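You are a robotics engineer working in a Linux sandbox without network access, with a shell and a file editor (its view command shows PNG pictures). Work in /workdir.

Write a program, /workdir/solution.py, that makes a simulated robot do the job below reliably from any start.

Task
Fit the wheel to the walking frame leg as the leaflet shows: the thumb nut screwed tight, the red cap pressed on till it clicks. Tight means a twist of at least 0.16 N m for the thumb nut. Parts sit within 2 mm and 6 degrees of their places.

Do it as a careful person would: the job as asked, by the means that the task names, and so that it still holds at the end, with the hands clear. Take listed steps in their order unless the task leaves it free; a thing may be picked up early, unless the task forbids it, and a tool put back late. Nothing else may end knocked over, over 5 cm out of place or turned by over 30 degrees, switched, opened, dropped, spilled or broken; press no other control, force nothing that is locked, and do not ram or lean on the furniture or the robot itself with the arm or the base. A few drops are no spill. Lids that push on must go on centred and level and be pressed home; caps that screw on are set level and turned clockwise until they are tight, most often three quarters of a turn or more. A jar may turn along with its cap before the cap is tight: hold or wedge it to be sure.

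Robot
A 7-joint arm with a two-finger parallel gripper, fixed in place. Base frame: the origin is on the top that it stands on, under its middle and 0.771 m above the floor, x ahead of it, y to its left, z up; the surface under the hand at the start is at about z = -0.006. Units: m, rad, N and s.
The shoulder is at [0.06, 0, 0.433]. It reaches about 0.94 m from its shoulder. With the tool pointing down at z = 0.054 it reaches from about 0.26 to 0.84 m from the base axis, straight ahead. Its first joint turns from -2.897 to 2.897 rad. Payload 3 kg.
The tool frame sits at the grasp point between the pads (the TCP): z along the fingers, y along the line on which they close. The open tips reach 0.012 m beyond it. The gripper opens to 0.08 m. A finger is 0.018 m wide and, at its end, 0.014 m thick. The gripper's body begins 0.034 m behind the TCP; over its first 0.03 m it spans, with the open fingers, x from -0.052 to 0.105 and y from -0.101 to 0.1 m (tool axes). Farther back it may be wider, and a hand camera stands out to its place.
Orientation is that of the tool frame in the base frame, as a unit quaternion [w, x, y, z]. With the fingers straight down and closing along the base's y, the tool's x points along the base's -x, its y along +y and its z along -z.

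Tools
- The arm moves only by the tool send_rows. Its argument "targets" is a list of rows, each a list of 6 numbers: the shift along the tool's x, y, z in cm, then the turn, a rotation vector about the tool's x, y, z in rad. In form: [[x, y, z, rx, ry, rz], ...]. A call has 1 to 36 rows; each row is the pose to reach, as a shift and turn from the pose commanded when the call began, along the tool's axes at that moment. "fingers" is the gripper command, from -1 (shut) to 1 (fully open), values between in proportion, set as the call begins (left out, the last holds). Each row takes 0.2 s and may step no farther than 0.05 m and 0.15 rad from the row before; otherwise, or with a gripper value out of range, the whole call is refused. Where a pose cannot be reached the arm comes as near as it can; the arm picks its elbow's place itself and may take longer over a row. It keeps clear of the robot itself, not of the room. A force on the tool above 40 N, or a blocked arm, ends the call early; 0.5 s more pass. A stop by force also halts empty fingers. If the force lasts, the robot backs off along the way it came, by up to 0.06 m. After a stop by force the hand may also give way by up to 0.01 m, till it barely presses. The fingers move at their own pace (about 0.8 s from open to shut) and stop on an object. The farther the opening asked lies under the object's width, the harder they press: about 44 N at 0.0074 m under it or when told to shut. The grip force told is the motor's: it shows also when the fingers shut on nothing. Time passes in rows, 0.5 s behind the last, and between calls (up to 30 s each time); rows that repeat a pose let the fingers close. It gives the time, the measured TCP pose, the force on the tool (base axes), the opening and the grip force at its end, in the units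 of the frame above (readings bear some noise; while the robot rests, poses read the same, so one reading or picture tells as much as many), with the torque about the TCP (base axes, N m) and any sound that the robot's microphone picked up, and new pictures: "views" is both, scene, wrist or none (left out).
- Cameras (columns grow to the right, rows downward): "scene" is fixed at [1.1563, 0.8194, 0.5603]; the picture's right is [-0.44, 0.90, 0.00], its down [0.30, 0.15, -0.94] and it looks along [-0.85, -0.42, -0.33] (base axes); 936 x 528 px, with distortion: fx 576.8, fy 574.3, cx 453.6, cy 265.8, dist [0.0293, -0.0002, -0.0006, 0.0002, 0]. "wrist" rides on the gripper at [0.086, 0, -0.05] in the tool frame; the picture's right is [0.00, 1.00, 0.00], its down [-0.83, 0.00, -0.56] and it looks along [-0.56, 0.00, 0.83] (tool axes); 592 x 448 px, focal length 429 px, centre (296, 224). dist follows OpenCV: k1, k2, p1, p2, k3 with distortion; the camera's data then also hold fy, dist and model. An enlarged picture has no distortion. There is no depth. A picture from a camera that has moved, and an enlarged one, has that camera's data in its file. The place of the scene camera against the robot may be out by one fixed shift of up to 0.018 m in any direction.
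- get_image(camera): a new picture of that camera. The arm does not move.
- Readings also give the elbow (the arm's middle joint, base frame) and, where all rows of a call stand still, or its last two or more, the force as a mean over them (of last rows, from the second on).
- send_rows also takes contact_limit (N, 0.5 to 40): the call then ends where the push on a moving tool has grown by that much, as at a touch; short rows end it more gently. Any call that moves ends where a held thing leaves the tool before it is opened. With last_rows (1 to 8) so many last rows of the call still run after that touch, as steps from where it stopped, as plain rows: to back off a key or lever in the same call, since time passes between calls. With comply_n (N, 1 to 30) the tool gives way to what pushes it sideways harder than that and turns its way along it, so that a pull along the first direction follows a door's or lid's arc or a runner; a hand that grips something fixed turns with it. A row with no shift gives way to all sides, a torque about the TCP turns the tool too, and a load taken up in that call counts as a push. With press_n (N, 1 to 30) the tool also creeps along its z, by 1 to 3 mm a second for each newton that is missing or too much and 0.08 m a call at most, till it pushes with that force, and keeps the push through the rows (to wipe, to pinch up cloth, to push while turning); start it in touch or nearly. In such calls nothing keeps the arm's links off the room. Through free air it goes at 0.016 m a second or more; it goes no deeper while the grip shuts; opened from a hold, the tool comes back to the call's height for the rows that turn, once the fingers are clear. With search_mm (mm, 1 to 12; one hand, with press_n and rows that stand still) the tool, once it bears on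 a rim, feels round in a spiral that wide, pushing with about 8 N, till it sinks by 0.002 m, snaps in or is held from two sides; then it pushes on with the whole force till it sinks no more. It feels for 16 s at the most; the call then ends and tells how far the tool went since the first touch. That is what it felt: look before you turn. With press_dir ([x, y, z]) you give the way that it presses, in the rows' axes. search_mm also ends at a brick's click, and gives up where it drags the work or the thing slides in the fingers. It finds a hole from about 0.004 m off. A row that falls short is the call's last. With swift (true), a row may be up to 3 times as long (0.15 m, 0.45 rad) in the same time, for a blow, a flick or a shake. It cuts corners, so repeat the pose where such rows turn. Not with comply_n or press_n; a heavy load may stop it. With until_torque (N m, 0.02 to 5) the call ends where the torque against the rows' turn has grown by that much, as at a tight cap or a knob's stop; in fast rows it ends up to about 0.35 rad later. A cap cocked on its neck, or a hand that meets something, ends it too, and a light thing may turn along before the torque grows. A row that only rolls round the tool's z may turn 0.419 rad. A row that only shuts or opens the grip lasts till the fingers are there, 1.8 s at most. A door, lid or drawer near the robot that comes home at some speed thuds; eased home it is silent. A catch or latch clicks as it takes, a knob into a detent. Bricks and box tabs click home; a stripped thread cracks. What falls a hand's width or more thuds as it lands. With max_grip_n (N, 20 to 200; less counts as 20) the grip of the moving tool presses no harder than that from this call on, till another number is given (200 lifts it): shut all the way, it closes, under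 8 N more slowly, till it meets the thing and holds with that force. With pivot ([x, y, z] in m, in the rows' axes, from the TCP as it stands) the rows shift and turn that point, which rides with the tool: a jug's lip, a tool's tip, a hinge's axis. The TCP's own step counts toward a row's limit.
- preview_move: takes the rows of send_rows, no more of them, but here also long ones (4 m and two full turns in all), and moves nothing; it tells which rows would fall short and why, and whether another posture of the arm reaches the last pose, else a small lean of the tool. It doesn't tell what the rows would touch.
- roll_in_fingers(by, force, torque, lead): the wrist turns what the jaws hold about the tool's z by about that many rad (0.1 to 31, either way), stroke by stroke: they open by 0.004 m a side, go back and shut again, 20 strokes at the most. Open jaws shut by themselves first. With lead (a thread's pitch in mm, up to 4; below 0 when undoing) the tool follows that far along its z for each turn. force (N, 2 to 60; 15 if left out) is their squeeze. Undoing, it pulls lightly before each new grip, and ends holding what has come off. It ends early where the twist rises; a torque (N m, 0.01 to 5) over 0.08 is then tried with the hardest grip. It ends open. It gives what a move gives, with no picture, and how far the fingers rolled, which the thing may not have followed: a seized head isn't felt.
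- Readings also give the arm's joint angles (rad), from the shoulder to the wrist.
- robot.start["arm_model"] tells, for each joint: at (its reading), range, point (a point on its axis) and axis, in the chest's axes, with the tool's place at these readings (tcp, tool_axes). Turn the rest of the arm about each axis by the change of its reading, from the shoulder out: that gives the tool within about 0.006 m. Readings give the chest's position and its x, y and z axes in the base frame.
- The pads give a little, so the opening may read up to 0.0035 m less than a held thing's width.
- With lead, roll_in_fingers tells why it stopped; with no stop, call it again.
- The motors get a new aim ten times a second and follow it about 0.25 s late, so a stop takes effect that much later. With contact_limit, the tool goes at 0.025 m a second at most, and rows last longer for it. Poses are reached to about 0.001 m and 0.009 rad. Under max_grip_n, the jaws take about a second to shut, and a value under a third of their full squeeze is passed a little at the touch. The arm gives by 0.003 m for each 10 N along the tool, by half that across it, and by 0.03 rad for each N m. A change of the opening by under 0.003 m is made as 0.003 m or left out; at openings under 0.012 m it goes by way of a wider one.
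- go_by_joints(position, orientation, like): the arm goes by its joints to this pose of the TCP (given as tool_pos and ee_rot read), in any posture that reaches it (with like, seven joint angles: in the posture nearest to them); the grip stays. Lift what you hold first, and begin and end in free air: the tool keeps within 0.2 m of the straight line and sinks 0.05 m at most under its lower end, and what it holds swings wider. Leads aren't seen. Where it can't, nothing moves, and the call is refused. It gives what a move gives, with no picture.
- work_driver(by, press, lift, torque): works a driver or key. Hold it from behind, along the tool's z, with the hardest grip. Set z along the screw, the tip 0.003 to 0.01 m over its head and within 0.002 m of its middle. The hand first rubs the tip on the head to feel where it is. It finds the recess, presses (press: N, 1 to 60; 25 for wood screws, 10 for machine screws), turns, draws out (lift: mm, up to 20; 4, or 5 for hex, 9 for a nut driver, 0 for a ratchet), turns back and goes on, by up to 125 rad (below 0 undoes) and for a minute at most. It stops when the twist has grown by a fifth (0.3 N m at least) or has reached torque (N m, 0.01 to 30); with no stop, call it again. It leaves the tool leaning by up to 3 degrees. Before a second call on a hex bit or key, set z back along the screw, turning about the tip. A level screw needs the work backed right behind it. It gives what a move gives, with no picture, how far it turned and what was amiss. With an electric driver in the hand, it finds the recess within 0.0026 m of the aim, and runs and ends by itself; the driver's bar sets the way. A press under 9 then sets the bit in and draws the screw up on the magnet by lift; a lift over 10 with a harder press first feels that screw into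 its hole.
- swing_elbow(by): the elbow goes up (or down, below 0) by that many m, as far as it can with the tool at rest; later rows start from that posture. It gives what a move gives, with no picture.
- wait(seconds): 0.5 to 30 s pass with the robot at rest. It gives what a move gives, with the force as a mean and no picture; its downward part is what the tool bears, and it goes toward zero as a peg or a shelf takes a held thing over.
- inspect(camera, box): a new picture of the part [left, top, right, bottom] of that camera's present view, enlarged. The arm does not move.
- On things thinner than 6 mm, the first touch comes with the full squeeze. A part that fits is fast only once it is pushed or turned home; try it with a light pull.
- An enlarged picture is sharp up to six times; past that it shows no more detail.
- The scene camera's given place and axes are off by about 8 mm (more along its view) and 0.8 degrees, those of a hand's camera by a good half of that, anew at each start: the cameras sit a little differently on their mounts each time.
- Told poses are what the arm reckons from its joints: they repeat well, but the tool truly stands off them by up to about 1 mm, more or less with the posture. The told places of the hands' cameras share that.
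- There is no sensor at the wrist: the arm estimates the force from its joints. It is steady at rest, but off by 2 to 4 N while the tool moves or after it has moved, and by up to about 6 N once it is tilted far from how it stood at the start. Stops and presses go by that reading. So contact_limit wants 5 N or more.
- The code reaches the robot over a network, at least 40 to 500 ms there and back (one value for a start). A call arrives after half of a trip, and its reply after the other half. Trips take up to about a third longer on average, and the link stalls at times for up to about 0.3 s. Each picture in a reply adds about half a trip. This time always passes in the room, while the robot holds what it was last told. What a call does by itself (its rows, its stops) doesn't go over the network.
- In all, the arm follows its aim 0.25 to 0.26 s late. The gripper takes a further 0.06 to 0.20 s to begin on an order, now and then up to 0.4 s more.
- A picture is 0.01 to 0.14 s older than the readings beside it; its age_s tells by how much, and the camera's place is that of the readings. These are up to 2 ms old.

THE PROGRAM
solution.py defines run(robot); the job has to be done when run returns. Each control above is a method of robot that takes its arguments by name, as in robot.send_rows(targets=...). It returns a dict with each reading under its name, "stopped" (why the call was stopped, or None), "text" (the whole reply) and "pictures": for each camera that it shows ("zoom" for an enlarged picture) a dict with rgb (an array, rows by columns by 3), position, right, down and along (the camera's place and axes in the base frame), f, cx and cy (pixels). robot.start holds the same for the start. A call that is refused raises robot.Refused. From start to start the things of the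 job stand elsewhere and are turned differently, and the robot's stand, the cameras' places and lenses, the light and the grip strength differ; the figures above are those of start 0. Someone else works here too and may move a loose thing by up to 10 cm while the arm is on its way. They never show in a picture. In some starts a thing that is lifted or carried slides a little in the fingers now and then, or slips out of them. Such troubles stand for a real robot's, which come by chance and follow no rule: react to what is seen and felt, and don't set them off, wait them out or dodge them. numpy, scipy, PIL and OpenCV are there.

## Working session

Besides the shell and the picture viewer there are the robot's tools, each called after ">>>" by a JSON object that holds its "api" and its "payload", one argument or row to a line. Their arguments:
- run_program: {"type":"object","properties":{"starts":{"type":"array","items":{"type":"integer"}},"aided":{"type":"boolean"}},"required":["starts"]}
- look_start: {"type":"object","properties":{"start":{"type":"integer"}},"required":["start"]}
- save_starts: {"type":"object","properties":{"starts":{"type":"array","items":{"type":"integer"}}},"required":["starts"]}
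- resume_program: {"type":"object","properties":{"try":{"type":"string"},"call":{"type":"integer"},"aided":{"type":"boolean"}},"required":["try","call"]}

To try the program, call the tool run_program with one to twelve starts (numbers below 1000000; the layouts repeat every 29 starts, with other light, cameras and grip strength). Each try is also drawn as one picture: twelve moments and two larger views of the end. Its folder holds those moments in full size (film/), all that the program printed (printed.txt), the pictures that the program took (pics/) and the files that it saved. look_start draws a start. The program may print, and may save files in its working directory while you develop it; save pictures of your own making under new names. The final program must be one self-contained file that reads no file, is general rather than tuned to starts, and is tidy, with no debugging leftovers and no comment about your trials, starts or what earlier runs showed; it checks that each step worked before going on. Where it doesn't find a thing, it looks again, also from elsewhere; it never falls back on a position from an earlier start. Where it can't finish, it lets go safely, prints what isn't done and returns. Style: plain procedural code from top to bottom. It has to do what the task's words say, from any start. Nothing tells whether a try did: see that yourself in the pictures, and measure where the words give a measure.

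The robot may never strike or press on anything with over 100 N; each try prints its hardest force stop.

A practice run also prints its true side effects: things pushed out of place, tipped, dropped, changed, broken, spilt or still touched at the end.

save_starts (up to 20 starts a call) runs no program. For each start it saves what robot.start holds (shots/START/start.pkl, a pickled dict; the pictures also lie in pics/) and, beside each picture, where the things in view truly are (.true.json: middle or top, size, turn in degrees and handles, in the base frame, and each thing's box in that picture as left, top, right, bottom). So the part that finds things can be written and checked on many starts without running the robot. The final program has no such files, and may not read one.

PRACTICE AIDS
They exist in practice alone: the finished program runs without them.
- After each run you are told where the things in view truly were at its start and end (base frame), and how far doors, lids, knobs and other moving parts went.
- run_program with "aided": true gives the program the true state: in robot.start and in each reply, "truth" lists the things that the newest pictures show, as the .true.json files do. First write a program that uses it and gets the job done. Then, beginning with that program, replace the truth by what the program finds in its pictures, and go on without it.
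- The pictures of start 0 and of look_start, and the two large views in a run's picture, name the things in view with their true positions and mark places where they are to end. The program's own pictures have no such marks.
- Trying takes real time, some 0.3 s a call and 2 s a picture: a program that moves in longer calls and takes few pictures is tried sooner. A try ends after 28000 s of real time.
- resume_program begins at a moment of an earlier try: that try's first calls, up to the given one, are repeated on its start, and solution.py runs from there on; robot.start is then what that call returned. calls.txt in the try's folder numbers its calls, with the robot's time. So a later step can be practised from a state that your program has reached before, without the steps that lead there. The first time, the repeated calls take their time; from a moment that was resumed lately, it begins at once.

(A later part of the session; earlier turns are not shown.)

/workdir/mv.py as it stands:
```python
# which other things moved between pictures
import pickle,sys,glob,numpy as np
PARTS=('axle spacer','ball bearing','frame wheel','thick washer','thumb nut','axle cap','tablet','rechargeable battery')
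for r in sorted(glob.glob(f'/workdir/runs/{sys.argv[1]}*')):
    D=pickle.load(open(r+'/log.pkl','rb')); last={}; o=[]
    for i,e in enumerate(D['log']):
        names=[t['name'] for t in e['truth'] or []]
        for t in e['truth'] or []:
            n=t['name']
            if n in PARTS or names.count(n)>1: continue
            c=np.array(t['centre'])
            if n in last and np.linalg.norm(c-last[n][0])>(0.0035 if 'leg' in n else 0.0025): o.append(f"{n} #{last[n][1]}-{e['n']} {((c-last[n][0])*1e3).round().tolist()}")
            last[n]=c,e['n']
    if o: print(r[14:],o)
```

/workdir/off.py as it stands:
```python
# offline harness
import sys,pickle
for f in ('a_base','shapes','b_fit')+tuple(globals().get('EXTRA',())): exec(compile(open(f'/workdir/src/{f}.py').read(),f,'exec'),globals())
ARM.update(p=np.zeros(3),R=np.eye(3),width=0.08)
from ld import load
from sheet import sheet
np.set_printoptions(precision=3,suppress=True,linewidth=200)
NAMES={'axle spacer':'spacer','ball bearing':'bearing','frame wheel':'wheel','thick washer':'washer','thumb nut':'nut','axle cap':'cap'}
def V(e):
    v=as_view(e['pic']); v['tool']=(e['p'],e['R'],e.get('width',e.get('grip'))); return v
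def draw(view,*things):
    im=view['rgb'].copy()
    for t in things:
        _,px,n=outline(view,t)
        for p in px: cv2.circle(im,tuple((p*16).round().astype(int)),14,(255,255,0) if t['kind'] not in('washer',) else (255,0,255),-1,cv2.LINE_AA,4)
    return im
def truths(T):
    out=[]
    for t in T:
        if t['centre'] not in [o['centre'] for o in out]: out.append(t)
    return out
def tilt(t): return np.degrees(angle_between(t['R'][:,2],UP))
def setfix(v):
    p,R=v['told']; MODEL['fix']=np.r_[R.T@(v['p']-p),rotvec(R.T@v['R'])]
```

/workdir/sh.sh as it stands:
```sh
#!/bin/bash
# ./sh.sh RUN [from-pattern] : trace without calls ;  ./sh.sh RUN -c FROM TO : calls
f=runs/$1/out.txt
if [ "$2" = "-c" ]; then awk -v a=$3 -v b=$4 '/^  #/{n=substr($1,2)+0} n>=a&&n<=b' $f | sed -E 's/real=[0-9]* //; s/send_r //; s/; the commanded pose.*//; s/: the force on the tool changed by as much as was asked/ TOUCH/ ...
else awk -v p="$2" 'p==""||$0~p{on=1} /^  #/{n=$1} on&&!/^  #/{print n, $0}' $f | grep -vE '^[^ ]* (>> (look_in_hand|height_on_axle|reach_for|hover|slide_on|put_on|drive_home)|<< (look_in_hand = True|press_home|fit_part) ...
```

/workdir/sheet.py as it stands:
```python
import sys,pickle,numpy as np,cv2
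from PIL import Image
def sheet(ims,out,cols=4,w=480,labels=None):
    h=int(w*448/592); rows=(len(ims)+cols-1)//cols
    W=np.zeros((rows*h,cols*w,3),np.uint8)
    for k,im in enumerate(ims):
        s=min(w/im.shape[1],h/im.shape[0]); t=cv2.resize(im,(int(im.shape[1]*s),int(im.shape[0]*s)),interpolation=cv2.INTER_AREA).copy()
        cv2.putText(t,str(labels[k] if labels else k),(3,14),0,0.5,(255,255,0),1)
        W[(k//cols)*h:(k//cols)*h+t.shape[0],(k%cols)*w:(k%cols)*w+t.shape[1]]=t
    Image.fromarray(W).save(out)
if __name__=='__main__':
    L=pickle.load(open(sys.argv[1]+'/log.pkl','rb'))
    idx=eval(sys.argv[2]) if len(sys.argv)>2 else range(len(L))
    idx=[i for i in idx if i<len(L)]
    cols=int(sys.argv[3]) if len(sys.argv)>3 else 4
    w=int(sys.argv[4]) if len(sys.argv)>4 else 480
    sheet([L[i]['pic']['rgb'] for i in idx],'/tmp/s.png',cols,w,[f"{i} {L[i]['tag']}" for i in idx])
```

>>> {"api": "run_program", "payload": {
  "starts": [12,15,16,17,18,19,29,30],
  "aided": true
}}

```text
start 12: the program ran to its end; ended at 380 s after 286 calls; force stops 0; side effects: none; picture: runs/016_start12/film.png
truly, at the start (base frame, m): walking frame leg middle [0.15, 0.343, 0.05], turned 54.0 degrees; axle spacer middle [0.111, 0.475, -0.004], turned 53.0 degrees; ball bearing middle [0.237, 0.238, -0.002], turned -63.0 degrees; frame wheel middle [0.4, 0.602, 0.012], turned -114.0 degrees; ball bearing middle [0.17, 0.204, -0.002], turned 54.0 degrees; thick washer middle [0.37, 0.47, 0.004], turned 54.0 degrees; thumb nut middle [0.328, 0.493, 0.002], turned -49.0 degrees; axle cap middle [0.233, 0.554, 0.002], turned -113.0 degrees; crusher lever middle [0.093, 0.584, 0.134], turned to 80.0 degrees (shut 0.0, open 80.0); wheel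 jig middle [0.257, 0.431, 0.004], turned 54.0 degrees
truly, at the end (base frame, m): walking frame leg middle [0.149, 0.341, 0.05], turned 54.0 degrees; frame wheel middle [0.229, 0.449, 0.055], turned -119.0 degrees; ball bearing middle [0.17, 0.204, -0.002], turned 54.0 degrees; thick washer middle [0.37, 0.47, 0.004], turned 54.0 degrees; thumb nut middle [0.328, 0.493, 0.002], turned -49.0 degrees; axle cap middle [0.266, 0.594, 0.002], turned -113.0 degrees; wheel jig middle [0.257, 0.431, 0.004], turned 54.0 degrees; comb middle [-0.07, 0.36, -0.007], turned 52.0 degrees; crusher lever middle [0.093, 0.584, 0.134], turned to 80.0 degrees (shut 0.0, open 80.0); blue face flannel middle [-0.154, 0.187, -0.004], its own corners [[-0.077, 0.241, -0.007], [-0.079, 0.24, -0.001], [-0.166, 0.097, -0.001], [-0.163, 0.096, -0.007]], 56% lying open; top tablet drawer middle [0.063, 0.245, -0.192], slid to 0.0 (shut 0.0, open 0.38); toothbrush middle [-0.141, 0.398, -0.001], turned 58.0 degrees; left hearing aid middle [-0.045, 0.512, -0.001], turned 54.0 degrees
truly, parts that move: crusher lever turns from 0 (shut) to 80 (open) degrees: 80 at the start, 80 to 80 on the way, 80 at the end; top hearing drawer slides from 0 (shut) to 380 (open) mm: 54.3 at the start, 54.3 to 54.3 on the way, 54.3 at the end; top tablet drawer slides from 0 (shut) to 380 (open) mm: 0 at the start, 0 to 0 on the way, 0 at the end; sunday lid turns from 0 (shut) to 115 (open) degrees: -0 at the start, -0 to -0 on the way, -0 at the end
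Not done: the bearing did not get onto the axle. Still to fit: bearing, washer, nut, cap.

start 15: the program ran to its end; ended at 560 s after 333 calls; force stops 0; side effects: none; picture: runs/016_start15/film.png
truly, at the start (base frame, m): walking frame leg middle [0.183, 0.309, 0.055], turned 45.0 degrees; axle spacer middle [0.144, 0.419, 0.001], turned -64.0 degrees; ball bearing middle [0.295, 0.193, -0.001], turned -33.0 degrees; frame wheel middle [0.49, 0.588, 0.017], turned 43.0 degrees; ball bearing middle [0.182, 0.167, 0.003], turned 45.0 degrees; thick washer middle [0.421, 0.402, 0.009], turned 45.0 degrees; thumb nut middle [0.354, 0.448, 0.007], turned -44.0 degrees; axle cap middle [0.459, 0.464, 0.006], turned -99.0 degrees; crusher lever middle [0.164, 0.556, 0.139], turned to 80.0 degrees (shut 0.0, open 80.0); left hearing aid middle [0.016, 0.506, 0.004], turned 45.0 degrees; hearing aid dish middle [0.032, 0.522, 0.002], turned 45.0 degrees; tablet crusher middle [0.215, 0.608, 0.028], turned 135.0 degrees; wheel jig middle [0.303, 0.381, 0.009], turned 45.0 degrees; rechargeable battery middle [0.045, 0.663, 0.02], turned 135.0 degrees; comb middle [-0.031, 0.359, -0.003], turned 43.0 degrees; rechargeable battery middle [0.066, 0.685, 0.02], turned 135.0 degrees
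truly, at the end (base frame, m): walking frame leg middle [0.183, 0.308, 0.055], turned 45.0 degrees; frame wheel middle [0.279, 0.405, 0.06], turned 45.0 degrees; ball bearing middle [0.279, 0.405, 0.076], turned 75.0 degrees; thumb nut middle [0.278, 0.404, 0.092], turned -99.0 degrees; axle cap middle [0.278, 0.404, 0.109], turned -97.0 degrees; crusher lever middle [0.164, 0.556, 0.139], turned to 80.0 degrees (shut 0.0, open 80.0); wheel jig middle [0.303, 0.381, 0.009], turned 45.0 degrees; tablet crusher middle [0.215, 0.608, 0.028], turned 135.0 degrees; hearing aid dish middle [0.032, 0.522, 0.002], turned 45.0 degrees; left hearing aid middle [0.016, 0.506, 0.004], turned 45.0 degrees; tablet middle [0.395, 0.676, 0.002], turned 135.0 degrees; tablet middle [0.367, 0.704, 0.002], turned 135.0 degrees; comb middle [-0.031, 0.359, -0.003], turned 43.0 degrees; sunday lid middle [0.269, 0.746, 0.018], turned to -0.0 degrees (shut 0.0, open 115.0); tablet middle [0.427, 0.708, 0.002], turned 135.0 degrees; rechargeable battery middle [0.045, 0.663, 0.02], turned 135.0 degrees
truly, parts that move: crusher lever turns from 0 (shut) to 80 (open) degrees: 80 at the start, 80 to 80 on the way, 80 at the end; top hearing drawer slides from 0 (shut) to 380 (open) mm: 65 at the start, 65 to 65 on the way, 65 at the end; top tablet drawer slides from 0 (shut) to 380 (open) mm: 0 at the start, 0 to 0 on the way, 0 at the end; sunday lid turns from 0 (shut) to 115 (open) degrees: -0 at the start, -0 to -0 on the way, -0 at the end
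Done: the wheel is fitted, the nut is tight and the cap has clicked on.

start 16: the program ran to its end; ended at 629 s after 396 calls; force stops 0; side effects: none; picture: runs/016_start16/film.png
truly, at the start (base frame, m): walking frame leg middle [0.056, 0.487, 0.049], turned 75.0 degrees; axle spacer middle [0.186, 0.529, 0.001], turned -90.0 degrees; ball bearing middle [0.162, 0.462, -0.001], turned 55.0 degrees; frame wheel middle [0.188, 0.815, 0.012], turned 143.0 degrees; ball bearing middle [0.123, 0.369, -0.001], turned 75.0 degrees; thick washer middle [0.209, 0.679, 0.005], turned 75.0 degrees; thumb nut middle [0.152, 0.692, 0.003], turned 158.0 degrees; axle cap middle [0.166, 0.637, 0.003], turned -162.0 degrees; crusher lever middle [-0.087, 0.686, 0.136], turned to 80.0 degrees (shut 0.0, open 80.0); comb middle [-0.157, 0.419, -0.006], turned 73.0 degrees; wheel jig middle [0.121, 0.604, 0.005], turned 75.0 degrees; hearing aid dish middle [-0.185, 0.591, -0.001], turned 75.0 degrees; toothbrush middle [-0.238, 0.429, 0.0], turned 79.0 degrees; tablet crusher middle [-0.069, 0.757, 0.025], turned 165.0 degrees; blue face flannel middle [-0.173, 0.227, -0.003], its own corners [[-0.121, 0.306, -0.005], [-0.122, 0.304, 0.0], [-0.152, 0.139, 0.0], [-0.148, 0.139, -0.005]], 56% lying open; ultraviolet sanitiser start button middle [-0.352, 0.501, 0.05], slid to -0.0 (shut 0.0, open 0.003)
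truly, at the end (base frame, m): walking frame leg middle [0.055, 0.483, 0.049], turned 75.0 degrees; frame wheel middle [0.088, 0.609, 0.054], turned 144.0 degrees; ball bearing middle [0.088, 0.609, 0.069], turned 75.0 degrees; thumb nut middle [0.088, 0.609, 0.085], turned -7.0 degrees; axle cap middle [0.088, 0.609, 0.101], turned -162.0 degrees; crusher lever middle [-0.087, 0.686, 0.136], turned to 80.0 degrees (shut 0.0, open 80.0); wheel jig middle [0.121, 0.604, 0.005], turned 75.0 degrees; tablet crusher middle [-0.069, 0.757, 0.025], turned 165.0 degrees; right hearing aid middle [-0.179, 0.614, 0.001], turned 75.0 degrees; hearing aid dish middle [-0.185, 0.591, -0.001], turned 75.0 degrees; tablet middle [0.053, 0.906, -0.002], turned 165.0 degrees; tablet middle [0.015, 0.917, -0.002], turned 165.0 degrees; comb middle [-0.157, 0.419, -0.006], turned 73.0 degrees; sunday lid middle [-0.091, 0.904, 0.015], turned to -0.0 degrees (shut 0.0, open 115.0); rechargeable battery middle [-0.244, 0.721, 0.017], turned 165.0 degrees; tablet middle [0.065, 0.95, -0.002], turned 165.0 degrees
truly, parts that move: crusher lever turns from 0 (shut) to 80 (open) degrees: 80 at the start, 80 to 80 on the way, 80 at the end; ultraviolet sanitiser start button slides from 0 (shut) to 3 (open) mm: -0 at the start, -0 to -0 on the way, -0 at the end; sunday lid turns from 0 (shut) to 115 (open) degrees: -0 at the start, -0 to -0 on the way, -0 at the end; top hearing drawer slides from 0 (shut) to 380 (open) mm: 37 at the start, 37 to 37 on the way, 37 at the end; top tablet drawer slides from 0 (shut) to 380 (open) mm: 0 at the start, 0 to 0 on the way, 0 at the end
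Done: the wheel is fitted, the nut is tight and the cap has clicked on.

start 17: the program ran to its end; ended at 630 s after 334 calls; force stops 1, the hardest at 40 N; side effects: none; picture: runs/016_start17/film.png
truly, at the start (base frame, m): walking frame leg middle [0.395, 0.029, 0.05], turned -5.0 degrees; axle spacer middle [0.515, -0.04, 0.002], turned 139.0 degrees; ball bearing middle [0.404, -0.074, 0.0], turned 162.0 degrees; frame wheel middle [0.806, -0.038, 0.013], turned -13.0 degrees; ball bearing middle [0.287, -0.059, 0.0], turned -5.0 degrees; thick washer middle [0.615, -0.091, 0.005], turned -5.0 degrees; thumb nut middle [0.681, -0.111, 0.003], turned -26.0 degrees; axle cap middle [0.6, 0.039, 0.003], turned -14.0 degrees; crusher lever middle [0.569, 0.203, 0.136], turned to 80.0 degrees (shut 0.0, open 80.0); right hearing aid middle [0.482, 0.281, 0.001], turned -5.0 degrees; left hearing aid middle [0.436, 0.285, 0.001], turned -5.0 degrees; hearing aid dish middle [0.459, 0.283, -0.001], turned -5.0 degrees; hearing aid dryer start button middle [0.545, 0.433, 0.05], slid to -0.0 (shut 0.0, open 0.003); wheel leaflet middle [0.348, 0.571, 0.472], turned -5.0 degrees; rechargeable battery middle [0.576, 0.363, 0.017], turned 85.0 degrees; ultraviolet sanitiser start button middle [0.341, 0.432, 0.05], slid to -0.0 (shut 0.0, open 0.003)
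truly, at the end (base frame, m): walking frame leg middle [0.39, 0.029, 0.05], turned -5.0 degrees; frame wheel middle [0.523, 0.018, 0.056], turned -12.0 degrees; ball bearing middle [0.523, 0.018, 0.071], turned -3.0 degrees; thumb nut middle [0.523, 0.018, 0.088], turned -88.0 degrees; axle cap middle [0.523, 0.018, 0.104], turned -14.0 degrees; crusher lever middle [0.569, 0.203, 0.136], turned to 80.0 degrees (shut 0.0, open 80.0); wheel jig middle [0.524, -0.016, 0.005], turned -5.0 degrees; tablet crusher middle [0.642, 0.197, 0.025], turned 85.0 degrees; right hearing aid middle [0.482, 0.281, 0.001], turned -5.0 degrees; hearing aid dish middle [0.459, 0.283, -0.001], turned -5.0 degrees; left hearing aid middle [0.436, 0.285, 0.001], turned -5.0 degrees; tablet middle [0.81, 0.103, -0.001], turned 85.0 degrees; comb middle [0.294, 0.226, -0.006], turned -7.0 degrees; tablet middle [0.813, 0.143, -0.001], turned 85.0 degrees; sunday lid middle [0.783, 0.244, 0.015], turned to -0.0 degrees (shut 0.0, open 115.0); rechargeable battery middle [0.576, 0.363, 0.017], turned 85.0 degrees
truly, parts that move: crusher lever turns from 0 (shut) to 80 (open) degrees: 80 at the start, 80 to 80 on the way, 80 at the end; hearing aid dryer start button slides from 0 (shut) to 3 (open) mm: -0 at the start, -0 to -0 on the way, -0 at the end; ultraviolet sanitiser start button slides from 0 (shut) to 3 (open) mm: -0 at the start, -0 to -0 on the way, -0 at the end; sunday lid turns from 0 (shut) to 115 (open) degrees: -0 at the start, -0 to -0 on the way, -0 at the end
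Done: the wheel is fitted, the nut is tight and the cap has clicked on.

start 18: the program ran to its end; ended at 183 s after 168 calls; force stops 0; side effects: none; picture: runs/016_start18/film.png
truly, at the start (base frame, m): walking frame leg middle [0.012, 0.394, 0.05], turned 81.0 degrees; axle spacer middle [0.16, 0.485, 0.0], turned 159.0 degrees; ball bearing middle [0.165, 0.391, -0.004], turned -42.0 degrees; frame wheel middle [0.129, 0.768, 0.012], turned 33.0 degrees; ball bearing middle [0.155, 0.344, -0.003], turned 79.0 degrees; thick washer middle [0.15, 0.61, 0.004], turned 81.0 degrees; thumb nut middle [0.021, 0.583, 0.002], turned 88.0 degrees; axle cap middle [0.096, 0.577, 0.002], turned -54.0 degrees; wheel jig middle [0.067, 0.523, 0.004], turned 81.0 degrees; crusher lever middle [-0.149, 0.583, 0.134], turned to 80.0 degrees (shut 0.0, open 80.0)
truly, at the end (base frame, m): walking frame leg middle [0.012, 0.394, 0.05], turned 81.0 degrees; axle spacer middle [0.031, 0.528, 0.03], turned 160.0 degrees; ball bearing middle [0.032, 0.528, 0.04], turned -28.0 degrees; frame wheel middle [0.129, 0.768, 0.012], turned 33.0 degrees; ball bearing middle [0.155, 0.344, -0.003], turned 79.0 degrees; thick washer middle [0.15, 0.61, 0.004], turned 81.0 degrees; thumb nut middle [0.021, 0.583, 0.002], turned 88.0 degrees; axle cap middle [0.096, 0.577, 0.002], turned -54.0 degrees; crusher lever middle [-0.149, 0.583, 0.134], turned to 80.0 degrees (shut 0.0, open 80.0); tablet middle [-0.032, 0.816, -0.003], turned 171.0 degrees; tablet middle [-0.071, 0.822, -0.003], turned 171.0 degrees; tablet crusher middle [-0.138, 0.656, 0.023], turned 171.0 degrees; tablet middle [-0.025, 0.861, -0.003], turned 171.0 degrees; tablet counting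 tray middle [-0.045, 0.864, -0.005], turned 81.0 degrees; tablet middle [-0.065, 0.867, -0.003], turned 171.0 degrees; sunday lid middle [-0.175, 0.799, 0.014], turned to -0.0 degrees (shut 0.0, open 115.0)
truly, parts that move: crusher lever turns from 0 (shut) to 80 (open) degrees: 80 at the start, 80 to 80 on the way, 80 at the end; sunday lid turns from 0 (shut) to 115 (open) degrees: -0 at the start, -0 to -0 on the way, -0 at the end; top hearing drawer slides from 0 (shut) to 380 (open) mm: 0 at the start, 0 to 0 on the way, 0 at the end; top tablet drawer slides from 0 (shut) to 380 (open) mm: 66.4 at the start, 66.4 to 66.4 on the way, 66.4 at the end; saturday lid turns from 0 (shut) to 115 (open) degrees: -0 at the start, -0 to -0 on the way, -0 at the end; friday lid turns from 0 (shut) to 115 (open) degrees: -0 at the start, -0 to -0 on the way, -0 at the end; thursday lid turns from 0 (shut) to 115 (open) degrees: -0 at the start, -0 to -0 on the way, -0 at the end; wednesday lid turns from 0 (shut) to 115 (open) degrees: -0 at the start, -0 to -0 on the way, -0 at the end
Not done: not found: wheel. Still to fit: wheel, bearing, washer, nut, cap.

start 19: the program ran to its end; ended at 710 s after 399 calls; force stops 0; side effects: none; picture: runs/016_start19/film.png
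truly, at the start (base frame, m): walking frame leg middle [0.156, 0.285, 0.052], turned 51.0 degrees; axle spacer middle [0.292, 0.277, 0.003], turned 19.0 degrees; ball bearing middle [0.276, 0.197, 0.0], turned -27.0 degrees; frame wheel middle [0.429, 0.578, 0.015], turned -111.0 degrees; ball bearing middle [0.227, 0.209, 0.001], turned 5.0 degrees; thick washer middle [0.382, 0.4, 0.007], turned 51.0 degrees; thumb nut middle [0.462, 0.442, 0.005], turned 176.0 degrees; axle cap middle [0.325, 0.378, 0.004], turned 0.0 degrees; wheel jig middle [0.267, 0.367, 0.007], turned 51.0 degrees
truly, at the end (base frame, m): walking frame leg middle [0.154, 0.282, 0.052], turned 51.0 degrees; ball bearing middle [0.239, 0.386, 0.073], turned -10.0 degrees; frame wheel middle [0.239, 0.386, 0.058], turned -112.0 degrees; thumb nut middle [0.239, 0.386, 0.09], turned 155.0 degrees; axle cap middle [0.239, 0.386, 0.106], turned 0.0 degrees; crusher lever middle [0.111, 0.528, 0.137], turned to 80.0 degrees (shut 0.0, open 80.0); wheel jig middle [0.267, 0.367, 0.007], turned 51.0 degrees; tablet crusher middle [0.158, 0.585, 0.026], turned 141.0 degrees; tablet middle [0.33, 0.67, 0.0], turned 141.0 degrees; tablet middle [0.299, 0.695, 0.0], turned 141.0 degrees; tablet middle [0.359, 0.705, 0.0], turned 141.0 degrees; tablet counting tray middle [0.343, 0.718, -0.002], turned 51.0 degrees; tablet middle [0.328, 0.73, 0.0], turned 141.0 degrees; tuesday lid middle [0.234, 0.771, 0.017], turned to -0.0 degrees (shut 0.0, open 115.0); toothbrush middle [-0.132, 0.355, 0.002], turned 55.0 degrees; tablet middle [0.387, 0.74, 0.0], turned 141.0 degrees
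truly, parts that move: sunday lid turns from 0 (shut) to 115 (open) degrees: -0 at the start, -0 to -0 on the way, -0 at the end; monday lid turns from 0 (shut) to 115 (open) degrees: -0 at the start, -0 to -0 on the way, -0 at the end; tuesday lid turns from 0 (shut) to 115 (open) degrees: -0 at the start, -0 to -0 on the way, -0 at the end; crusher lever turns from 0 (shut) to 80 (open) degrees: 80 at the start, 80 to 80 on the way, 80 at the end; wednesday lid turns from 0 (shut) to 115 (open) degrees: -0 at the start, -0 to -0 on the way, -0 at the end; top hearing drawer slides from 0 (shut) to 380 (open) mm: 0 at the start, 0 to 0 on the way, 0 at the end; top tablet drawer slides from 0 (shut) to 380 (open) mm: 0 at the start, 0 to 0 on the way, 0 at the end; middle tablet drawer slides from 0 (shut) to 380 (open) mm: 0 at the start, 0 to 0 on the way, 0 at the end
Done: the wheel is fitted, the nut is tight and the cap has clicked on.

start 29: the program ran to its end; ended at 608 s after 363 calls; force stops 0; side effects: none; picture: runs/016_start29/film.png
truly, at the start (base frame, m): walking frame leg middle [0.189, 0.331, 0.051], turned 51.0 degrees; axle spacer middle [0.328, 0.276, 0.002], turned 38.0 degrees; ball bearing middle [0.258, 0.263, 0.002], turned -92.0 degrees; frame wheel middle [0.442, 0.624, 0.015], turned -35.0 degrees; ball bearing middle [0.3, 0.232, 0.0], turned 43.0 degrees; thick washer middle [0.408, 0.441, 0.007], turned 51.0 degrees; thumb nut middle [0.393, 0.366, 0.005], turned 123.0 degrees; axle cap middle [0.49, 0.504, 0.005], turned -29.0 degrees; wheel jig middle [0.297, 0.41, 0.007], turned 51.0 degrees; crusher lever middle [0.142, 0.571, 0.138], turned to 80.0 degrees (shut 0.0, open 80.0)
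truly, at the end (base frame, m): walking frame leg middle [0.187, 0.328, 0.051], turned 51.0 degrees; frame wheel middle [0.269, 0.429, 0.056], turned -35.0 degrees; ball bearing middle [0.269, 0.429, 0.071], turned 57.0 degrees; thick washer middle [0.269, 0.429, 0.077], turned 47.0 degrees; thumb nut middle [0.269, 0.429, 0.088], turned -169.0 degrees; axle cap middle [0.269, 0.429, 0.103], turned -29.0 degrees; crusher lever middle [0.142, 0.571, 0.138], turned to 80.0 degrees (shut 0.0, open 80.0); wheel jig middle [0.297, 0.41, 0.007], turned 51.0 degrees; tablet crusher middle [0.188, 0.628, 0.027], turned 141.0 degrees; hearing aid dish middle [0.014, 0.525, 0.001], turned 51.0 degrees; left hearing aid middle [0.0, 0.507, 0.003], turned 51.0 degrees; tablet middle [0.361, 0.713, 0.001], turned 141.0 degrees; comb middle [-0.033, 0.357, -0.003], turned 49.0 degrees; tablet middle [0.33, 0.738, 0.001], turned 141.0 degrees; sunday lid middle [0.229, 0.77, 0.018], turned to -0.0 degrees (shut 0.0, open 115.0); rechargeable battery middle [0.014, 0.667, 0.019], turned 141.0 degrees
truly, parts that move: crusher lever turns from 0 (shut) to 80 (open) degrees: 80 at the start, 80 to 80 on the way, 80 at the end; top hearing drawer slides from 0 (shut) to 380 (open) mm: 47 at the start, 47 to 47 on the way, 47 at the end; top tablet drawer slides from 0 (shut) to 380 (open) mm: 59.3 at the start, 59.3 to 59.3 on the way, 59.3 at the end; friday lid turns from 0 (shut) to 115 (open) degrees: -0 at the start, -0 to -0 on the way, -0 at the end; thursday lid turns from 0 (shut) to 115 (open) degrees: -0 at the start, -0 to -0 on the way, -0 at the end; wednesday lid turns from 0 (shut) to 115 (open) degrees: -0 at the start, -0 to -0 on the way, -0 at the end; tuesday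 lid turns from 0 (shut) to 115 (open) degrees: -0 at the start, -0 to -0 on the way, -0 at the end; monday lid turns from 0 (shut) to 115 (open) degrees: -0 at the start, -0 to -0 on the way, -0 at the end
Done: the wheel is fitted, the nut is tight and the cap has clicked on.

start 30: the program ran to its end; ended at 510 s after 331 calls; force stops 0; side effects: none; picture: runs/016_start30/film.png
truly, at the start (base frame, m): walking frame leg middle [0.394, 0.029, 0.05], turned -4.0 degrees; axle spacer middle [0.496, -0.094, 0.001], turned -55.0 degrees; ball bearing middle [0.341, -0.082, -0.001], turned 161.0 degrees; frame wheel middle [0.782, -0.003, 0.013], turned 8.0 degrees; ball bearing middle [0.287, -0.06, -0.001], turned -4.0 degrees; thick washer middle [0.615, -0.09, 0.005], turned -4.0 degrees; thumb nut middle [0.614, -0.001, 0.003], turned 162.0 degrees; axle cap middle [0.674, -0.122, 0.003], turned 122.0 degrees; wheel jig middle [0.524, -0.015, 0.005], turned -4.0 degrees; crusher lever middle [0.567, 0.204, 0.136], turned to 80.0 degrees (shut 0.0, open 80.0); tablet crusher middle [0.641, 0.199, 0.025], turned 86.0 degrees; hearing aid dish middle [0.457, 0.283, -0.001], turned -4.0 degrees; comb middle [0.292, 0.226, -0.006], turned -6.0 degrees; tablet middle [0.809, 0.105, -0.002], turned 86.0 degrees
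truly, at the end (base frame, m): walking frame leg middle [0.388, 0.029, 0.05], turned -4.0 degrees; frame wheel middle [0.52, 0.019, 0.055], turned 8.0 degrees; thumb nut middle [0.52, 0.019, 0.087], turned 166.0 degrees; axle cap middle [0.52, 0.019, 0.103], turned 121.0 degrees; crusher lever middle [0.567, 0.204, 0.136], turned to 80.0 degrees (shut 0.0, open 80.0); wheel jig middle [0.524, -0.015, 0.005], turned -4.0 degrees; tablet crusher middle [0.641, 0.199, 0.025], turned 86.0 degrees; hearing aid dish middle [0.457, 0.283, -0.001], turned -4.0 degrees; tablet middle [0.809, 0.105, -0.002], turned 86.0 degrees; tablet middle [0.812, 0.145, -0.002], turned 86.0 degrees; comb middle [0.292, 0.226, -0.006], turned -6.0 degrees; sunday lid middle [0.781, 0.247, 0.015], turned to -0.0 degrees (shut 0.0, open 115.0); tablet middle [0.854, 0.102, -0.002], turned 86.0 degrees; rechargeable battery middle [0.573, 0.364, 0.017], turned 86.0 degrees; rechargeable battery middle [0.603, 0.362, 0.017], turned 86.0 degrees; tablet counting tray middle [0.855, 0.122, -0.003], turned -4.0 degrees
truly, parts that move: crusher lever turns from 0 (shut) to 80 (open) degrees: 80 at the start, 80 to 80 on the way, 80 at the end; sunday lid turns from 0 (shut) to 115 (open) degrees: -0 at the start, -0 to -0 on the way, -0 at the end; top hearing drawer slides from 0 (shut) to 380 (open) mm: 47 at the start, 47 to 47 on the way, 47 at the end; top tablet drawer slides from 0 (shut) to 380 (open) mm: 28.5 at the start, 28.5 to 28.5 on the way, 28.5 at the end; monday lid turns from 0 (shut) to 115 (open) degrees: -0 at the start, -0 to -0 on the way, -0 at the end
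Done: the wheel is fitted, the nut is tight and the cap has clicked on.
```

```bash
cd /workdir && python3 sm.py 016; python3 mv.py 016
```

```text
12: see_a | spa#50 h-2.1 | bea#74 h27.6 press h0.3 | whe#133 put_d low(54 fit_axle@look axle 0.46) peck peck h-0.2 | bea#213 #222 OOR #223 OOR #224pick=F #231 OOR #232 OOR #233pick=F #236 OOR #237 OOR #238pick=F #241 OOR #242 OOR #243pick=F #246 OOR #247 OOR #248pick=F #251 OOR #252 OOR #253pick=F #257 OOR #258 OOR #259pick=F #267 OOR #268 OOR #269pick=F #272 OOR #273 OOR #274pick=F #282 OOR #283 OOR #284pick=F
15: see_a | spa#54 h-1.9 | bea#79 h26.5 press h0.1 | whe#136 h-0.3 | bea#169 put_d h6.7 press h-0.2 | was#231 h-0.2 | nut#252 put_d h9.4 screw h-0.1 | cap#301 #317 SNAP h0.3
16: see_a | spa#50 h0.2 | bea#74 h30.0 press h-0.1 | whe#131 put_d low(51 fit_lying@reac wheel 0.22) lost #172pick=F put_d put_d h-0.1 | bea#253 h6.8 press h0.1 | was#306 h-0.1 | nut#327 h9.7 screw h0.4 | cap#366 #388 SNAP h0.3
17: see_a | spa#52 put_d touch low(29 height_on spacer 0.54) h0.9 | bea#90 touch h26.8 press h0.4 | whe#144 put_d h-0.1 | bea#194 h7.8 press #239 FSTOP h0.3 | was#244 h0.1 | nut#264 h10.6 screw h0.0 | cap#308 #326 SNAP h0.4
18: see_a | spa#58 h-2.6 | bea#81 h27.0 press h-0.1 | whe#141
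19: see_a | spa#52 h0.7 | bea#74 h25.8 press h0.4 | whe#129 put_d #164 LEFT lost #168pick=F #190 LEFT lost #195pick=F h-0.1 | bea#242 put_d h7.7 press h0.4 | was#311 h-0.3 | nut#331 h9.4 screw h0.1 | cap#370 #391 SNAP h0.9
29: see_a | spa#52 put_d h1.0 press low(31 height_on spacer 0.54) h-0.0 | bea#113 h22.0 press h-0.3 | whe#168 put_d h-0.3 | bea#222 h7.5 press h0.3 | was#273 h-0.2 | nut#294 h10.1 screw h0.4 | cap#334 #355 SNAP h0.2
30: see_a | spa#53 h0.0 | bea#82 h24.5 press h-0.4 | whe#140 h-0.7 | bea#174 h7.7 press h-0.3 | was#224 h-0.5 | nut#248 put_d h7.3 screw h-0.2 | cap#299 #323 SNAP h-0.3
016_start29 ['walking frame leg #320-333 [-2.0, -3.0, 0.0]']
016_start30 ['walking frame leg #288-298 [-4.0, 0.0, 0.0]']
```

```bash
cd /workdir && ./sh.sh 016_start12 -c 213 243 q | cut -c1-330; ./sh.sh 016_start18 -c 141 170 | cut -c1-220
```

```text
  #213 picture 58 close_picture<height_on_axle<drive_home<fit_part
FIT pic 58 height_on_axle<drive_home<fit_part wheel sup 0.88 p [0.2283 0.4504 0.0555] tilt 2.1 d [0.9, -0.6, -25.7] err [-0.7, 1.4, 0.5] truetilt 2 cpu 0.2
<< height_on_axle = -0.0001699
<< drive_home = True
<< fit_part = None
>> fit_part bearing -33.6 7
>> pick <bearing [ 0.1721  0.203  -0.0063]> .
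>> reach_for <bearing [ 0.1721  0.203  -0.0063]> .
  #214 set_jaws<reach_for<pick<fit_part t=261.3 [0.2305, 0.4473, 0.1736] F [0.2, -1.1, 1.8] Mz -0.19 q [1.11, 0.31, 0.09, 2.46, -0.06, 0.37, -0.8] w 0.0342 {'fingers': -0.139} 
  #215 go_by_ sweep<travel<reach_for<pick t=264.7 [0.2435, 0.3106, 0.1607] F [0.5, 0.8, 1.7] Mz -0.01 q [0.54, 0.25, 0.39, 2.59, 0.28, 0.69, -2.72] w 0.0342 {} 
  #216 move<sweep<travel<reach_for t=265.5 [0.2523, 0.3044, 0.1606] F [0.3, 1.8, 2.2] Mz 0.03 q [0.53, 0.25, 0.37, 2.59, 0.27, 0.7, -2.74] w 0.0342 {} 
  #217 move<travel<reach_for<pick t=267.3 [0.1923, 0.2086, 0.052] F [-0.3, 0.8, 0.9] Mz 0.07 q [0.48, 0.55, 0.34, 2.8, 0.26, 0.21, -2.86] w 0.0342 {} 
  #218 picture 59 close_picture<reach_for<pick<fit_part
FIT pic 59 fit_lying<reach_for<pick bearing sup 0.75 p [ 0.1696  0.2049 -0.0012] tilt 0.1 d [-2.5, 1.9, 5.0] err [-0.4, 0.9, 0.8] truetilt 0 cpu 0.2
  #219 set_jaws<reach_for<pick<fit_part t=271.8 [0.1915, 0.2082, 0.052] F [0.0, 0.9, 1.4] Mz 0.01 q [0.48, 0.55, 0.34, 2.8, 0.26, 0.21, -2.86] w 0.0312 {'fingers': -0.214} 
  #220 move<reach_for<pick<fit_part t=273.0 [0.1897, 0.2139, 0.0517] F [-0.2, 0.6, 1.2] Mz 0.15 q [0.6, 0.54, 0.27, 2.78, 0.21, 0.26, -2.91] w 0.0312 {} 
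  #221 picture 60 close_picture<reach_for<pick<fit_part
FIT pic 60 fit_lying<reach_for<pick bearing sup 0.68 p [ 0.1693  0.2047 -0.001 ] tilt 0.2 d [-0.3, -0.3, 0.2] err [-0.7, 0.7, 1.0] truetilt 0 cpu 0.4
<< reach_for = <bearing [ 0.1693  0.2047 -0.001 ]> <plan cost 3.56 p [0.1714 0.2055 0.0116] yaw 24 lean -26>
  #222 move<feel<pick<fit_part t=275.8 [0.1789, 0.2089, 0.0279] F [-0.7, 0.8, 2.9] Mz 0.17 q [0.61, 0.64, 0.27, 2.76, 0.2, 0.17, -2.9] w 0.0312 {'lim': 7} out of reach, approached as far as the arm can: row 8 (row 8: the arm would meet the robot's bo
  #223 move<feel<pick<fit_part t=276.6 [0.1789, 0.2089, 0.0279] F [-0.5, 0.7, 2.6] Mz 0.17 q [0.61, 0.64, 0.27, 2.76, 0.21, 0.17, -2.9] w 0.0312 {'lim': 7} out of reach, approached as far as the arm can: row 1 (row 1: the arm would meet the robot's b
  #224 move<pick<fit_part t=277.4 [0.1894, 0.213, 0.0526] F [-0.2, 0.8, 3.3] Mz 0.1 q [0.58, 0.54, 0.29, 2.79, 0.2, 0.26, -2.89] w 0.0312 {} 
<< pick = False
>> pick <bearing [ 0.1693  0.2047 -0.001 ]> .
>> reach_for <bearing [ 0.1693  0.2047 -0.001 ]> .
  #225 set_jaws<reach_for<pick<fit_part t=281.5 [0.1895, 0.2132, 0.0523] F [-0.5, 0.7, 3.2] Mz 0.13 q [0.58, 0.54, 0.28, 2.78, 0.2, 0.26, -2.89] w 0.0342 {'fingers': -0.139} 
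  #226 move<travel<reach_for<pick t=283.4 [0.2456, 0.3077, 0.1618] F [2.1, 1.3, 2.5] Mz -0.02 q [0.6, 0.25, 0.34, 2.58, 0.22, 0.73, -2.81] w 0.0342 {} 
  #227 move<sweep<travel<reach_for t=284.8 [0.2441, 0.3103, 0.1603] F [-0.7, 1.5, 3.1] Mz 0.25 q [0.55, 0.23, 0.36, 2.63, 0.48, 0.63, -2.65] w 0.0342 {} 
  #228 move<sweep<travel<reach_for t=285.6 [0.2531, 0.3036, 0.1603] F [0.2, 0.8, 3.0] Mz 0.21 q [0.53, 0.23, 0.35, 2.63, 0.47, 0.64, -2.68] w 0.0342 {} 
  #229 move<travel<reach_for<pick t=287.4 [0.19, 0.2046, 0.0523] F [0.1, 0.7, 2.3] Mz 0.19 q [0.4, 0.57, 0.44, 2.81, 0.68, 0.15, -3.01] w 0.0342 {} 
  #230 picture 61 close_picture<reach_for<pick<fit_part
FIT pic 61 fit_lying<reach_for<pick bearing sup 0.83 p [ 0.1698  0.2048 -0.0011] tilt 0.1 d [0.5, 0.2, -0.1] err [-0.2, 0.8, 0.9] truetilt 0 cpu 0.2
<< reach_for = <bearing [ 0.1698  0.2048 -0.0011]> <plan cost 15.20 p [0.1705 0.2048 0.0113] yaw -1 lean -26>
  #231 move<feel<pick<fit_part t=290.4 [0.1759, 0.2051, 0.0216] F [1.4, 0.2, 2.4] Mz 0.19 q [0.38, 0.73, 0.47, 2.77, 0.69, 0.02, -3.03] w 0.0342 {'lim': 7} out of reach, approached as far as the arm can: row 10 (row 10: the arm would meet the robot's
  #232 move<feel<pick<fit_part t=291.2 [0.1757, 0.2051, 0.0216] F [1.5, 0.1, 2.3] Mz 0.18 q [0.38, 0.73, 0.47, 2.77, 0.69, 0.02, -3.03] w 0.0342 {'lim': 7} out of reach, approached as far as the arm can: row 1 (row 1: the arm would meet the robot's b
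  #233 move<pick<fit_part t=292.2 [0.1903, 0.2044, 0.0518] F [-0.1, 1.4, 3.1] Mz 0.03 q [0.41, 0.57, 0.44, 2.81, 0.72, 0.15, -3.03] w 0.0342 {} 
<< pick = False
>> pick <bearing [ 0.1698  0.2048 -0.0011]> .
>> reach_for <bearing [ 0.1698  0.2048 -0.0011]> .
  #234 move<reach_for<pick<fit_part t=296.3 [0.1898, 0.2059, 0.0514] F [0.4, 1.0, 3.1] Mz 0.1 q [0.46, 0.56, 0.4, 2.8, 0.68, 0.17, -3.01] w 0.0342 {} 
  #235 picture 62 close_picture<reach_for<pick<fit_part
FIT pic 62 fit_lying<reach_for<pick bearing sup 0.83 p [ 0.1699  0.2048 -0.001 ] tilt 0.1 d [0.1, 0.0, 0.1] err [-0.1, 0.8, 1.0] truetilt 0 cpu 0.2
<< reach_for = <bearing [ 0.1699  0.2048 -0.001 ]> <plan cost 17.12 p [0.1706 0.2049 0.0115] yaw 1 lean -26>
  #236 move<feel<pick<fit_part t=299.3 [0.1754, 0.2049, 0.0228] F [0.5, 1.2, 3.2] Mz 0.18 q [0.42, 0.72, 0.44, 2.77, 0.68, 0.04, -3.05] w 0.0342 {'lim': 7} out of reach, approached as far as the arm can: row 10 (row 10: the arm would meet the robot's
  #237 move<feel<pick<fit_part t=300.1 [0.1754, 0.2049, 0.0229] F [0.5, 1.1, 3.3] Mz 0.17 q [0.42, 0.71, 0.44, 2.77, 0.68, 0.04, -3.05] w 0.0342 {'lim': 7} out of reach, approached as far as the arm can: row 1 (row 1: the arm would meet the robot's b
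  #238 move<pick<fit_part t=301.1 [0.1896, 0.2052, 0.0516] F [-0.4, 2.2, 2.6] Mz 0.13 q [0.43, 0.57, 0.42, 2.81, 0.66, 0.16, -3.01] w 0.0342 {} 
<< pick = False
>> pick <bearing [ 0.1699  0.2048 -0.001 ]> .
>> reach_for <bearing [ 0.1699  0.2048 -0.001 ]> .
  #239 move<reach_for<pick<fit_part t=305.2 [0.1908, 0.2058, 0.0516] F [-0.4, 2.2, 3.0] Mz 0.16 q [0.45, 0.56, 0.4, 2.8, 0.64, 0.17, -3.01] w 0.0342 {} 
  #240 picture 63 close_picture<reach_for<pick<fit_part
FIT pic 63 fit_lying<reach_for<pick bearing sup 0.82 p [ 0.1698  0.2046 -0.001 ] tilt 0.1 d [-0.1, -0.2, -0.0] err [-0.2, 0.6, 1.0] truetilt 0 cpu 0.2
<< reach_for = <bearing [ 0.1698  0.2046 -0.001 ]> <plan cost 19.10 p [0.1705 0.2047 0.0114] yaw 3 lean -26>
  #241 move<feel<pick<fit_part t=308.1 [0.1761, 0.2049, 0.0236] F [0.3, 2.1, 2.5] Mz 0.03 q [0.44, 0.7, 0.43, 2.77, 0.64, 0.06, -3.03] w 0.0342 {'lim': 7} out of reach, approached as far as the arm can: row 10 (row 10: the arm would meet the robot's 
  #242 move<feel<pick<fit_part t=308.9 [0.176, 0.2049, 0.0236] F [0.5, 1.9, 2.5] Mz 0.02 q [0.44, 0.7, 0.43, 2.77, 0.64, 0.06, -3.03] w 0.0342 {'lim': 7} out of reach, approached as far as the arm can: row 1 (row 1: the arm would meet the robot's bod
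  #243 move<pick<fit_part t=310.0 [0.1899, 0.2064, 0.0512] F [-0.2, 0.9, 2.8] Mz -0.13 q [0.47, 0.56, 0.39, 2.8, 0.66, 0.18, -3.03] w 0.0342 {} 
<< pick = False
>> pick <bearing [ 0.1698  0.2046 -0.001 ]> .
>> reach_for <bearing [ 0.1698  0.2046 -0.001 ]> .
  #141 picture 39 close_picture<height_on_axle<drive_home<fit_part
FIT pic 39 height_on_axle<drive_home<fit_part bearing sup 0.75 p [0.032  0.5273 0.0404] tilt 0.3 d [-0.2, -0.1, -33.1] err [-0.0, -0.7, 0.4] truetilt 0 cpu 0.1
<< height_on_axle = -6.382e-05
<< drive_home = True
<< fit_part = None
>> fit_part wheel -49.7 -1.5
>> clear_way_for_wheel -49.7
>> search
  #142 move<travel<go_and_see<search t=157.4 [0.0414, 0.3837, 0.2657] F [-0.1, 1.6, 0.4] Mz -0.08 w 0.0134 {} 
  #143 set_jaws<search<clear_way_for_wheel<fit_part t=159.0 [0.0415, 0.3839, 0.2656] F [-0.2, 1.6, 0.2] Mz -0.08 w 0.0797 {'fingers': 1.0} 
  #144 picture 40 wide_picture<scan<search<clear_way_for_wheel
  #145 picture 41 close_picture<scan<search<clear_way_for_wheel
FIT pic 41 fit_lying<scan<search cap sup 0.31 p [0.1684 0.1965 0.0021] tilt 24.3 d [4.4, 1.0, 1.1] err [72.4, -380.5, 0.1] truetilt 0 cpu 0.3
  #146 picture 42 close_picture<scan<search<clear_way_for_wheel
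FIT pic 42 fit_lying<scan<search bearing sup 0.84 p [ 0.1548  0.3439 -0.0038] tilt 13.5 d [-0.2, -0.6, -1.9] err [-0.2, -0.1, -0.8] truetilt 14 cpu 0.2
  #147 move<travel<go_and_see<search t=162.2 [0.0733, 0.5804, 0.2644] F [-1.2, -1.5, 0.4] Mz 0.1 w 0.0797 {} 
  #148 picture 43 wide_picture<scan<search<clear_way_for_wheel
  #149 picture 44 close_picture<scan<search<clear_way_for_wheel
FIT pic 44 fit_lying<scan<search washer sup 0.73 p [0.1497 0.6099 0.0041] tilt 0.4 d [0.4, -0.3, -0.2] err [-0.3, -0.1, 0.1] truetilt 0 cpu 0.2
  #150 picture 45 close_picture<scan<search<clear_way_for_wheel
FIT pic 45 fit_lying<scan<search nut sup 0.62 p [0.0209 0.5832 0.0022] tilt 1.0 d [-0.4, 0.1, -0.5] err [-0.1, 0.2, 0.2] truetilt 0 cpu 0.5
  #151 picture 46 close_picture<scan<search<clear_way_for_wheel
FIT pic 46 fit_lying<scan<search cap sup 0.84 p [0.0959 0.5773 0.0008] tilt 7.0 d [3.6, -0.8, -0.3] err [-0.1, 0.3, -1.2] truetilt 0 cpu 0.1
  #152 move<travel<go_and_see<search t=165.3 [0.0932, 0.7175, 0.2641] F [-0.8, 1.1, 0.1] Mz 0.02 w 0.0797 {} 
  #153 picture 47 wide_picture<scan<search<clear_way_for_wheel
  #154 go_by_ sweep<travel<go_and_see<search t=168.6 [0.0825, 0.3706, 0.2353] F [-0.6, 2.8, 0.1] Mz 0.16 w 0.0797 {} 
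  #155 picture 48 wide_picture<scan<search<clear_way_for_wheel
  #156 go_by_ sweep<travel<go_and_see<search t=170.8 [0.1131, 0.5682, 0.2353] F [-1.6, 0.5, 0.7] Mz 0.15 w 0.0797 {} 
  #157 picture 49 wide_picture<scan<search<clear_way_for_wheel
  #158 move<travel<go_and_see<search t=172.7 [0.171, 0.7182, 0.2352] F [-0.6, 0.2, 0.4] Mz 0.17 w 0.0797 {} 
  #159 picture 50 wide_picture<scan<search<clear_way_for_wheel
  #160 move<sweep<travel<go_and_see t=173.6 [0.1576, 0.7201, 0.2353] F [0.5, 0.7, 0.4] Mz 0.13 w 0.0797 {} 
  #161 go_by_ sweep<travel<go_and_see<search t=176.7 [0.0008, 0.3864, 0.3254] F [-1.1, 0.9, 0.5] Mz 0.05 w 0.0797 {} 
  #162 picture 51 wide_picture<scan<search<clear_way_for_wheel
  #163 move<travel<go_and_see<search t=178.7 [0.0308, 0.5845, 0.324] F [0.4, -0.9, -1.7] Mz -0.16 w 0.0797 {} 
  #164 picture 52 wide_picture<scan<search<clear_way_for_wheel
  #165 go_by_ sweep<travel<go_and_see<search t=180.6 [0.0039, 0.7221, 0.3217] F [0.1, 1.1, -0.8] Mz 0.1 w 0.0797 {} 
  #166 picture 53 wide_picture<scan<search<clear_way_for_wheel
>> let_go
  #167 set_jaws<let_go t=181.7 [0.0043, 0.7219, 0.3216] F [0.1, 1.0, -0.8] Mz 0.1 w 0.0797 {'fingers': 1.0} 
  #168 move<let_go t=182.5 [0.0042, 0.7215, 0.3318] F [0.5, 1.5, -1.1] Mz 0.03 w 0.0797 {} 
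<< let_go = None
```

```bash
cd /workdir && cat ov.py ld.py rp.py; python3 ov.py 016_start18 "40 43 47 50 53 48" 3 500
```

```text
# python3 ov.py RUN "idx" cols w : pictures with fitted outlines -> /tmp/s.png
EXTRA=('c_spot','d_plan','e_look')
exec(open('/workdir/off.py').read())
D=load(sys.argv[1]); L=D['log']; MODEL.update(D['model']); KIT.update(D['kit']); KIT['calibrated']=False
idx=[i for i in eval(sys.argv[2]) if i<len(L)]; ims=[]
for i in idx:
    e=L[i]; MODEL['fix']=e['fix']; v=V(e)
    if e['fits']: KIT['scale']=e['fits'][-1]['scale']
    if len(sys.argv)>5: v['rgb']=(255*(v['rgb']/255.)**0.55).astype(np.uint8)
    ims.append(draw(v,*[f['fit'] for f in e['fits'][-1:]]))
sheet(ims,'/tmp/s.png',int(sys.argv[3]),int(sys.argv[4]),[f"{i} {L[i]['tag'][:22]} "+(f"{L[i]['fits'][-1]['fit']['support']:.2f}" if L[i]['fits'] else '') for i in idx])
import pickle,cv2,numpy as np,sys
from sheet import sheet
def load(run):
    D=pickle.load(open(f'/workdir/runs/{run}/log.pkl','rb'))
    for e in D['log']: e['pic']['rgb']=cv2.imdecode(e['pic']['rgb'],cv2.IMREAD_COLOR)
    return D
if __name__=='__main__':
    L=load(sys.argv[1])['log']
    idx=eval(sys.argv[2]) if len(sys.argv)>2 else range(len(L))
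    idx=[i for i in idx if i<len(L)]
    sheet([L[i]['pic']['rgb'] for i in idx],'/tmp/s.png',int(sys.argv[3]) if len(sys.argv)>3 else 6,int(sys.argv[4]) if len(sys.argv)>4 else 320,[f"{i} {L[i]['tag'][:30]}" for i in idx])
# replay helper: exec after setting RUN
EXTRA=('c_spot','d_plan','e_look','f_task')
exec(open('/workdir/off.py').read())
def use(run):
    D=load(run); MODEL.update(D['model']); KIT.clear(); KIT.update(D['kit']); KIT.setdefault('loose',[]); return DTraceback (most recent call last):
  File "/workdir/ov.py", line 5, in <module>
    idx=[i for i in eval(sys.argv[2]) if i<len(L)]; ims=[]
                    ~~~~^^^^^^^^^^^^^
  File "<string>", line 1
    40 43 47 50 53 48
       ^^
SyntaxError: invalid syntax
```

View /tmp/s.png

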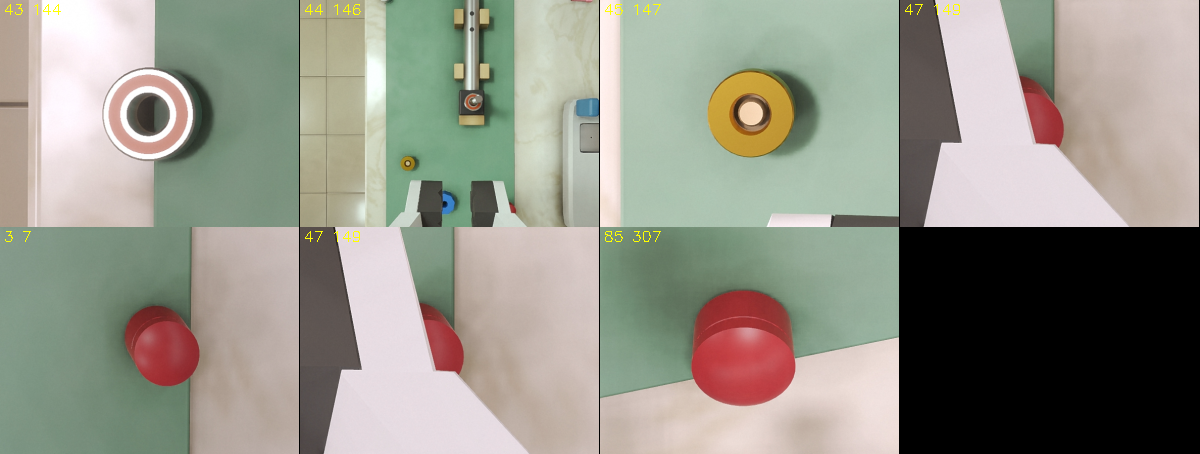

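```bash
cd /workdir && python3 ov.py 016_start18 "40,43,47,50,53,48" 3 500
```

```text
(no output)
```

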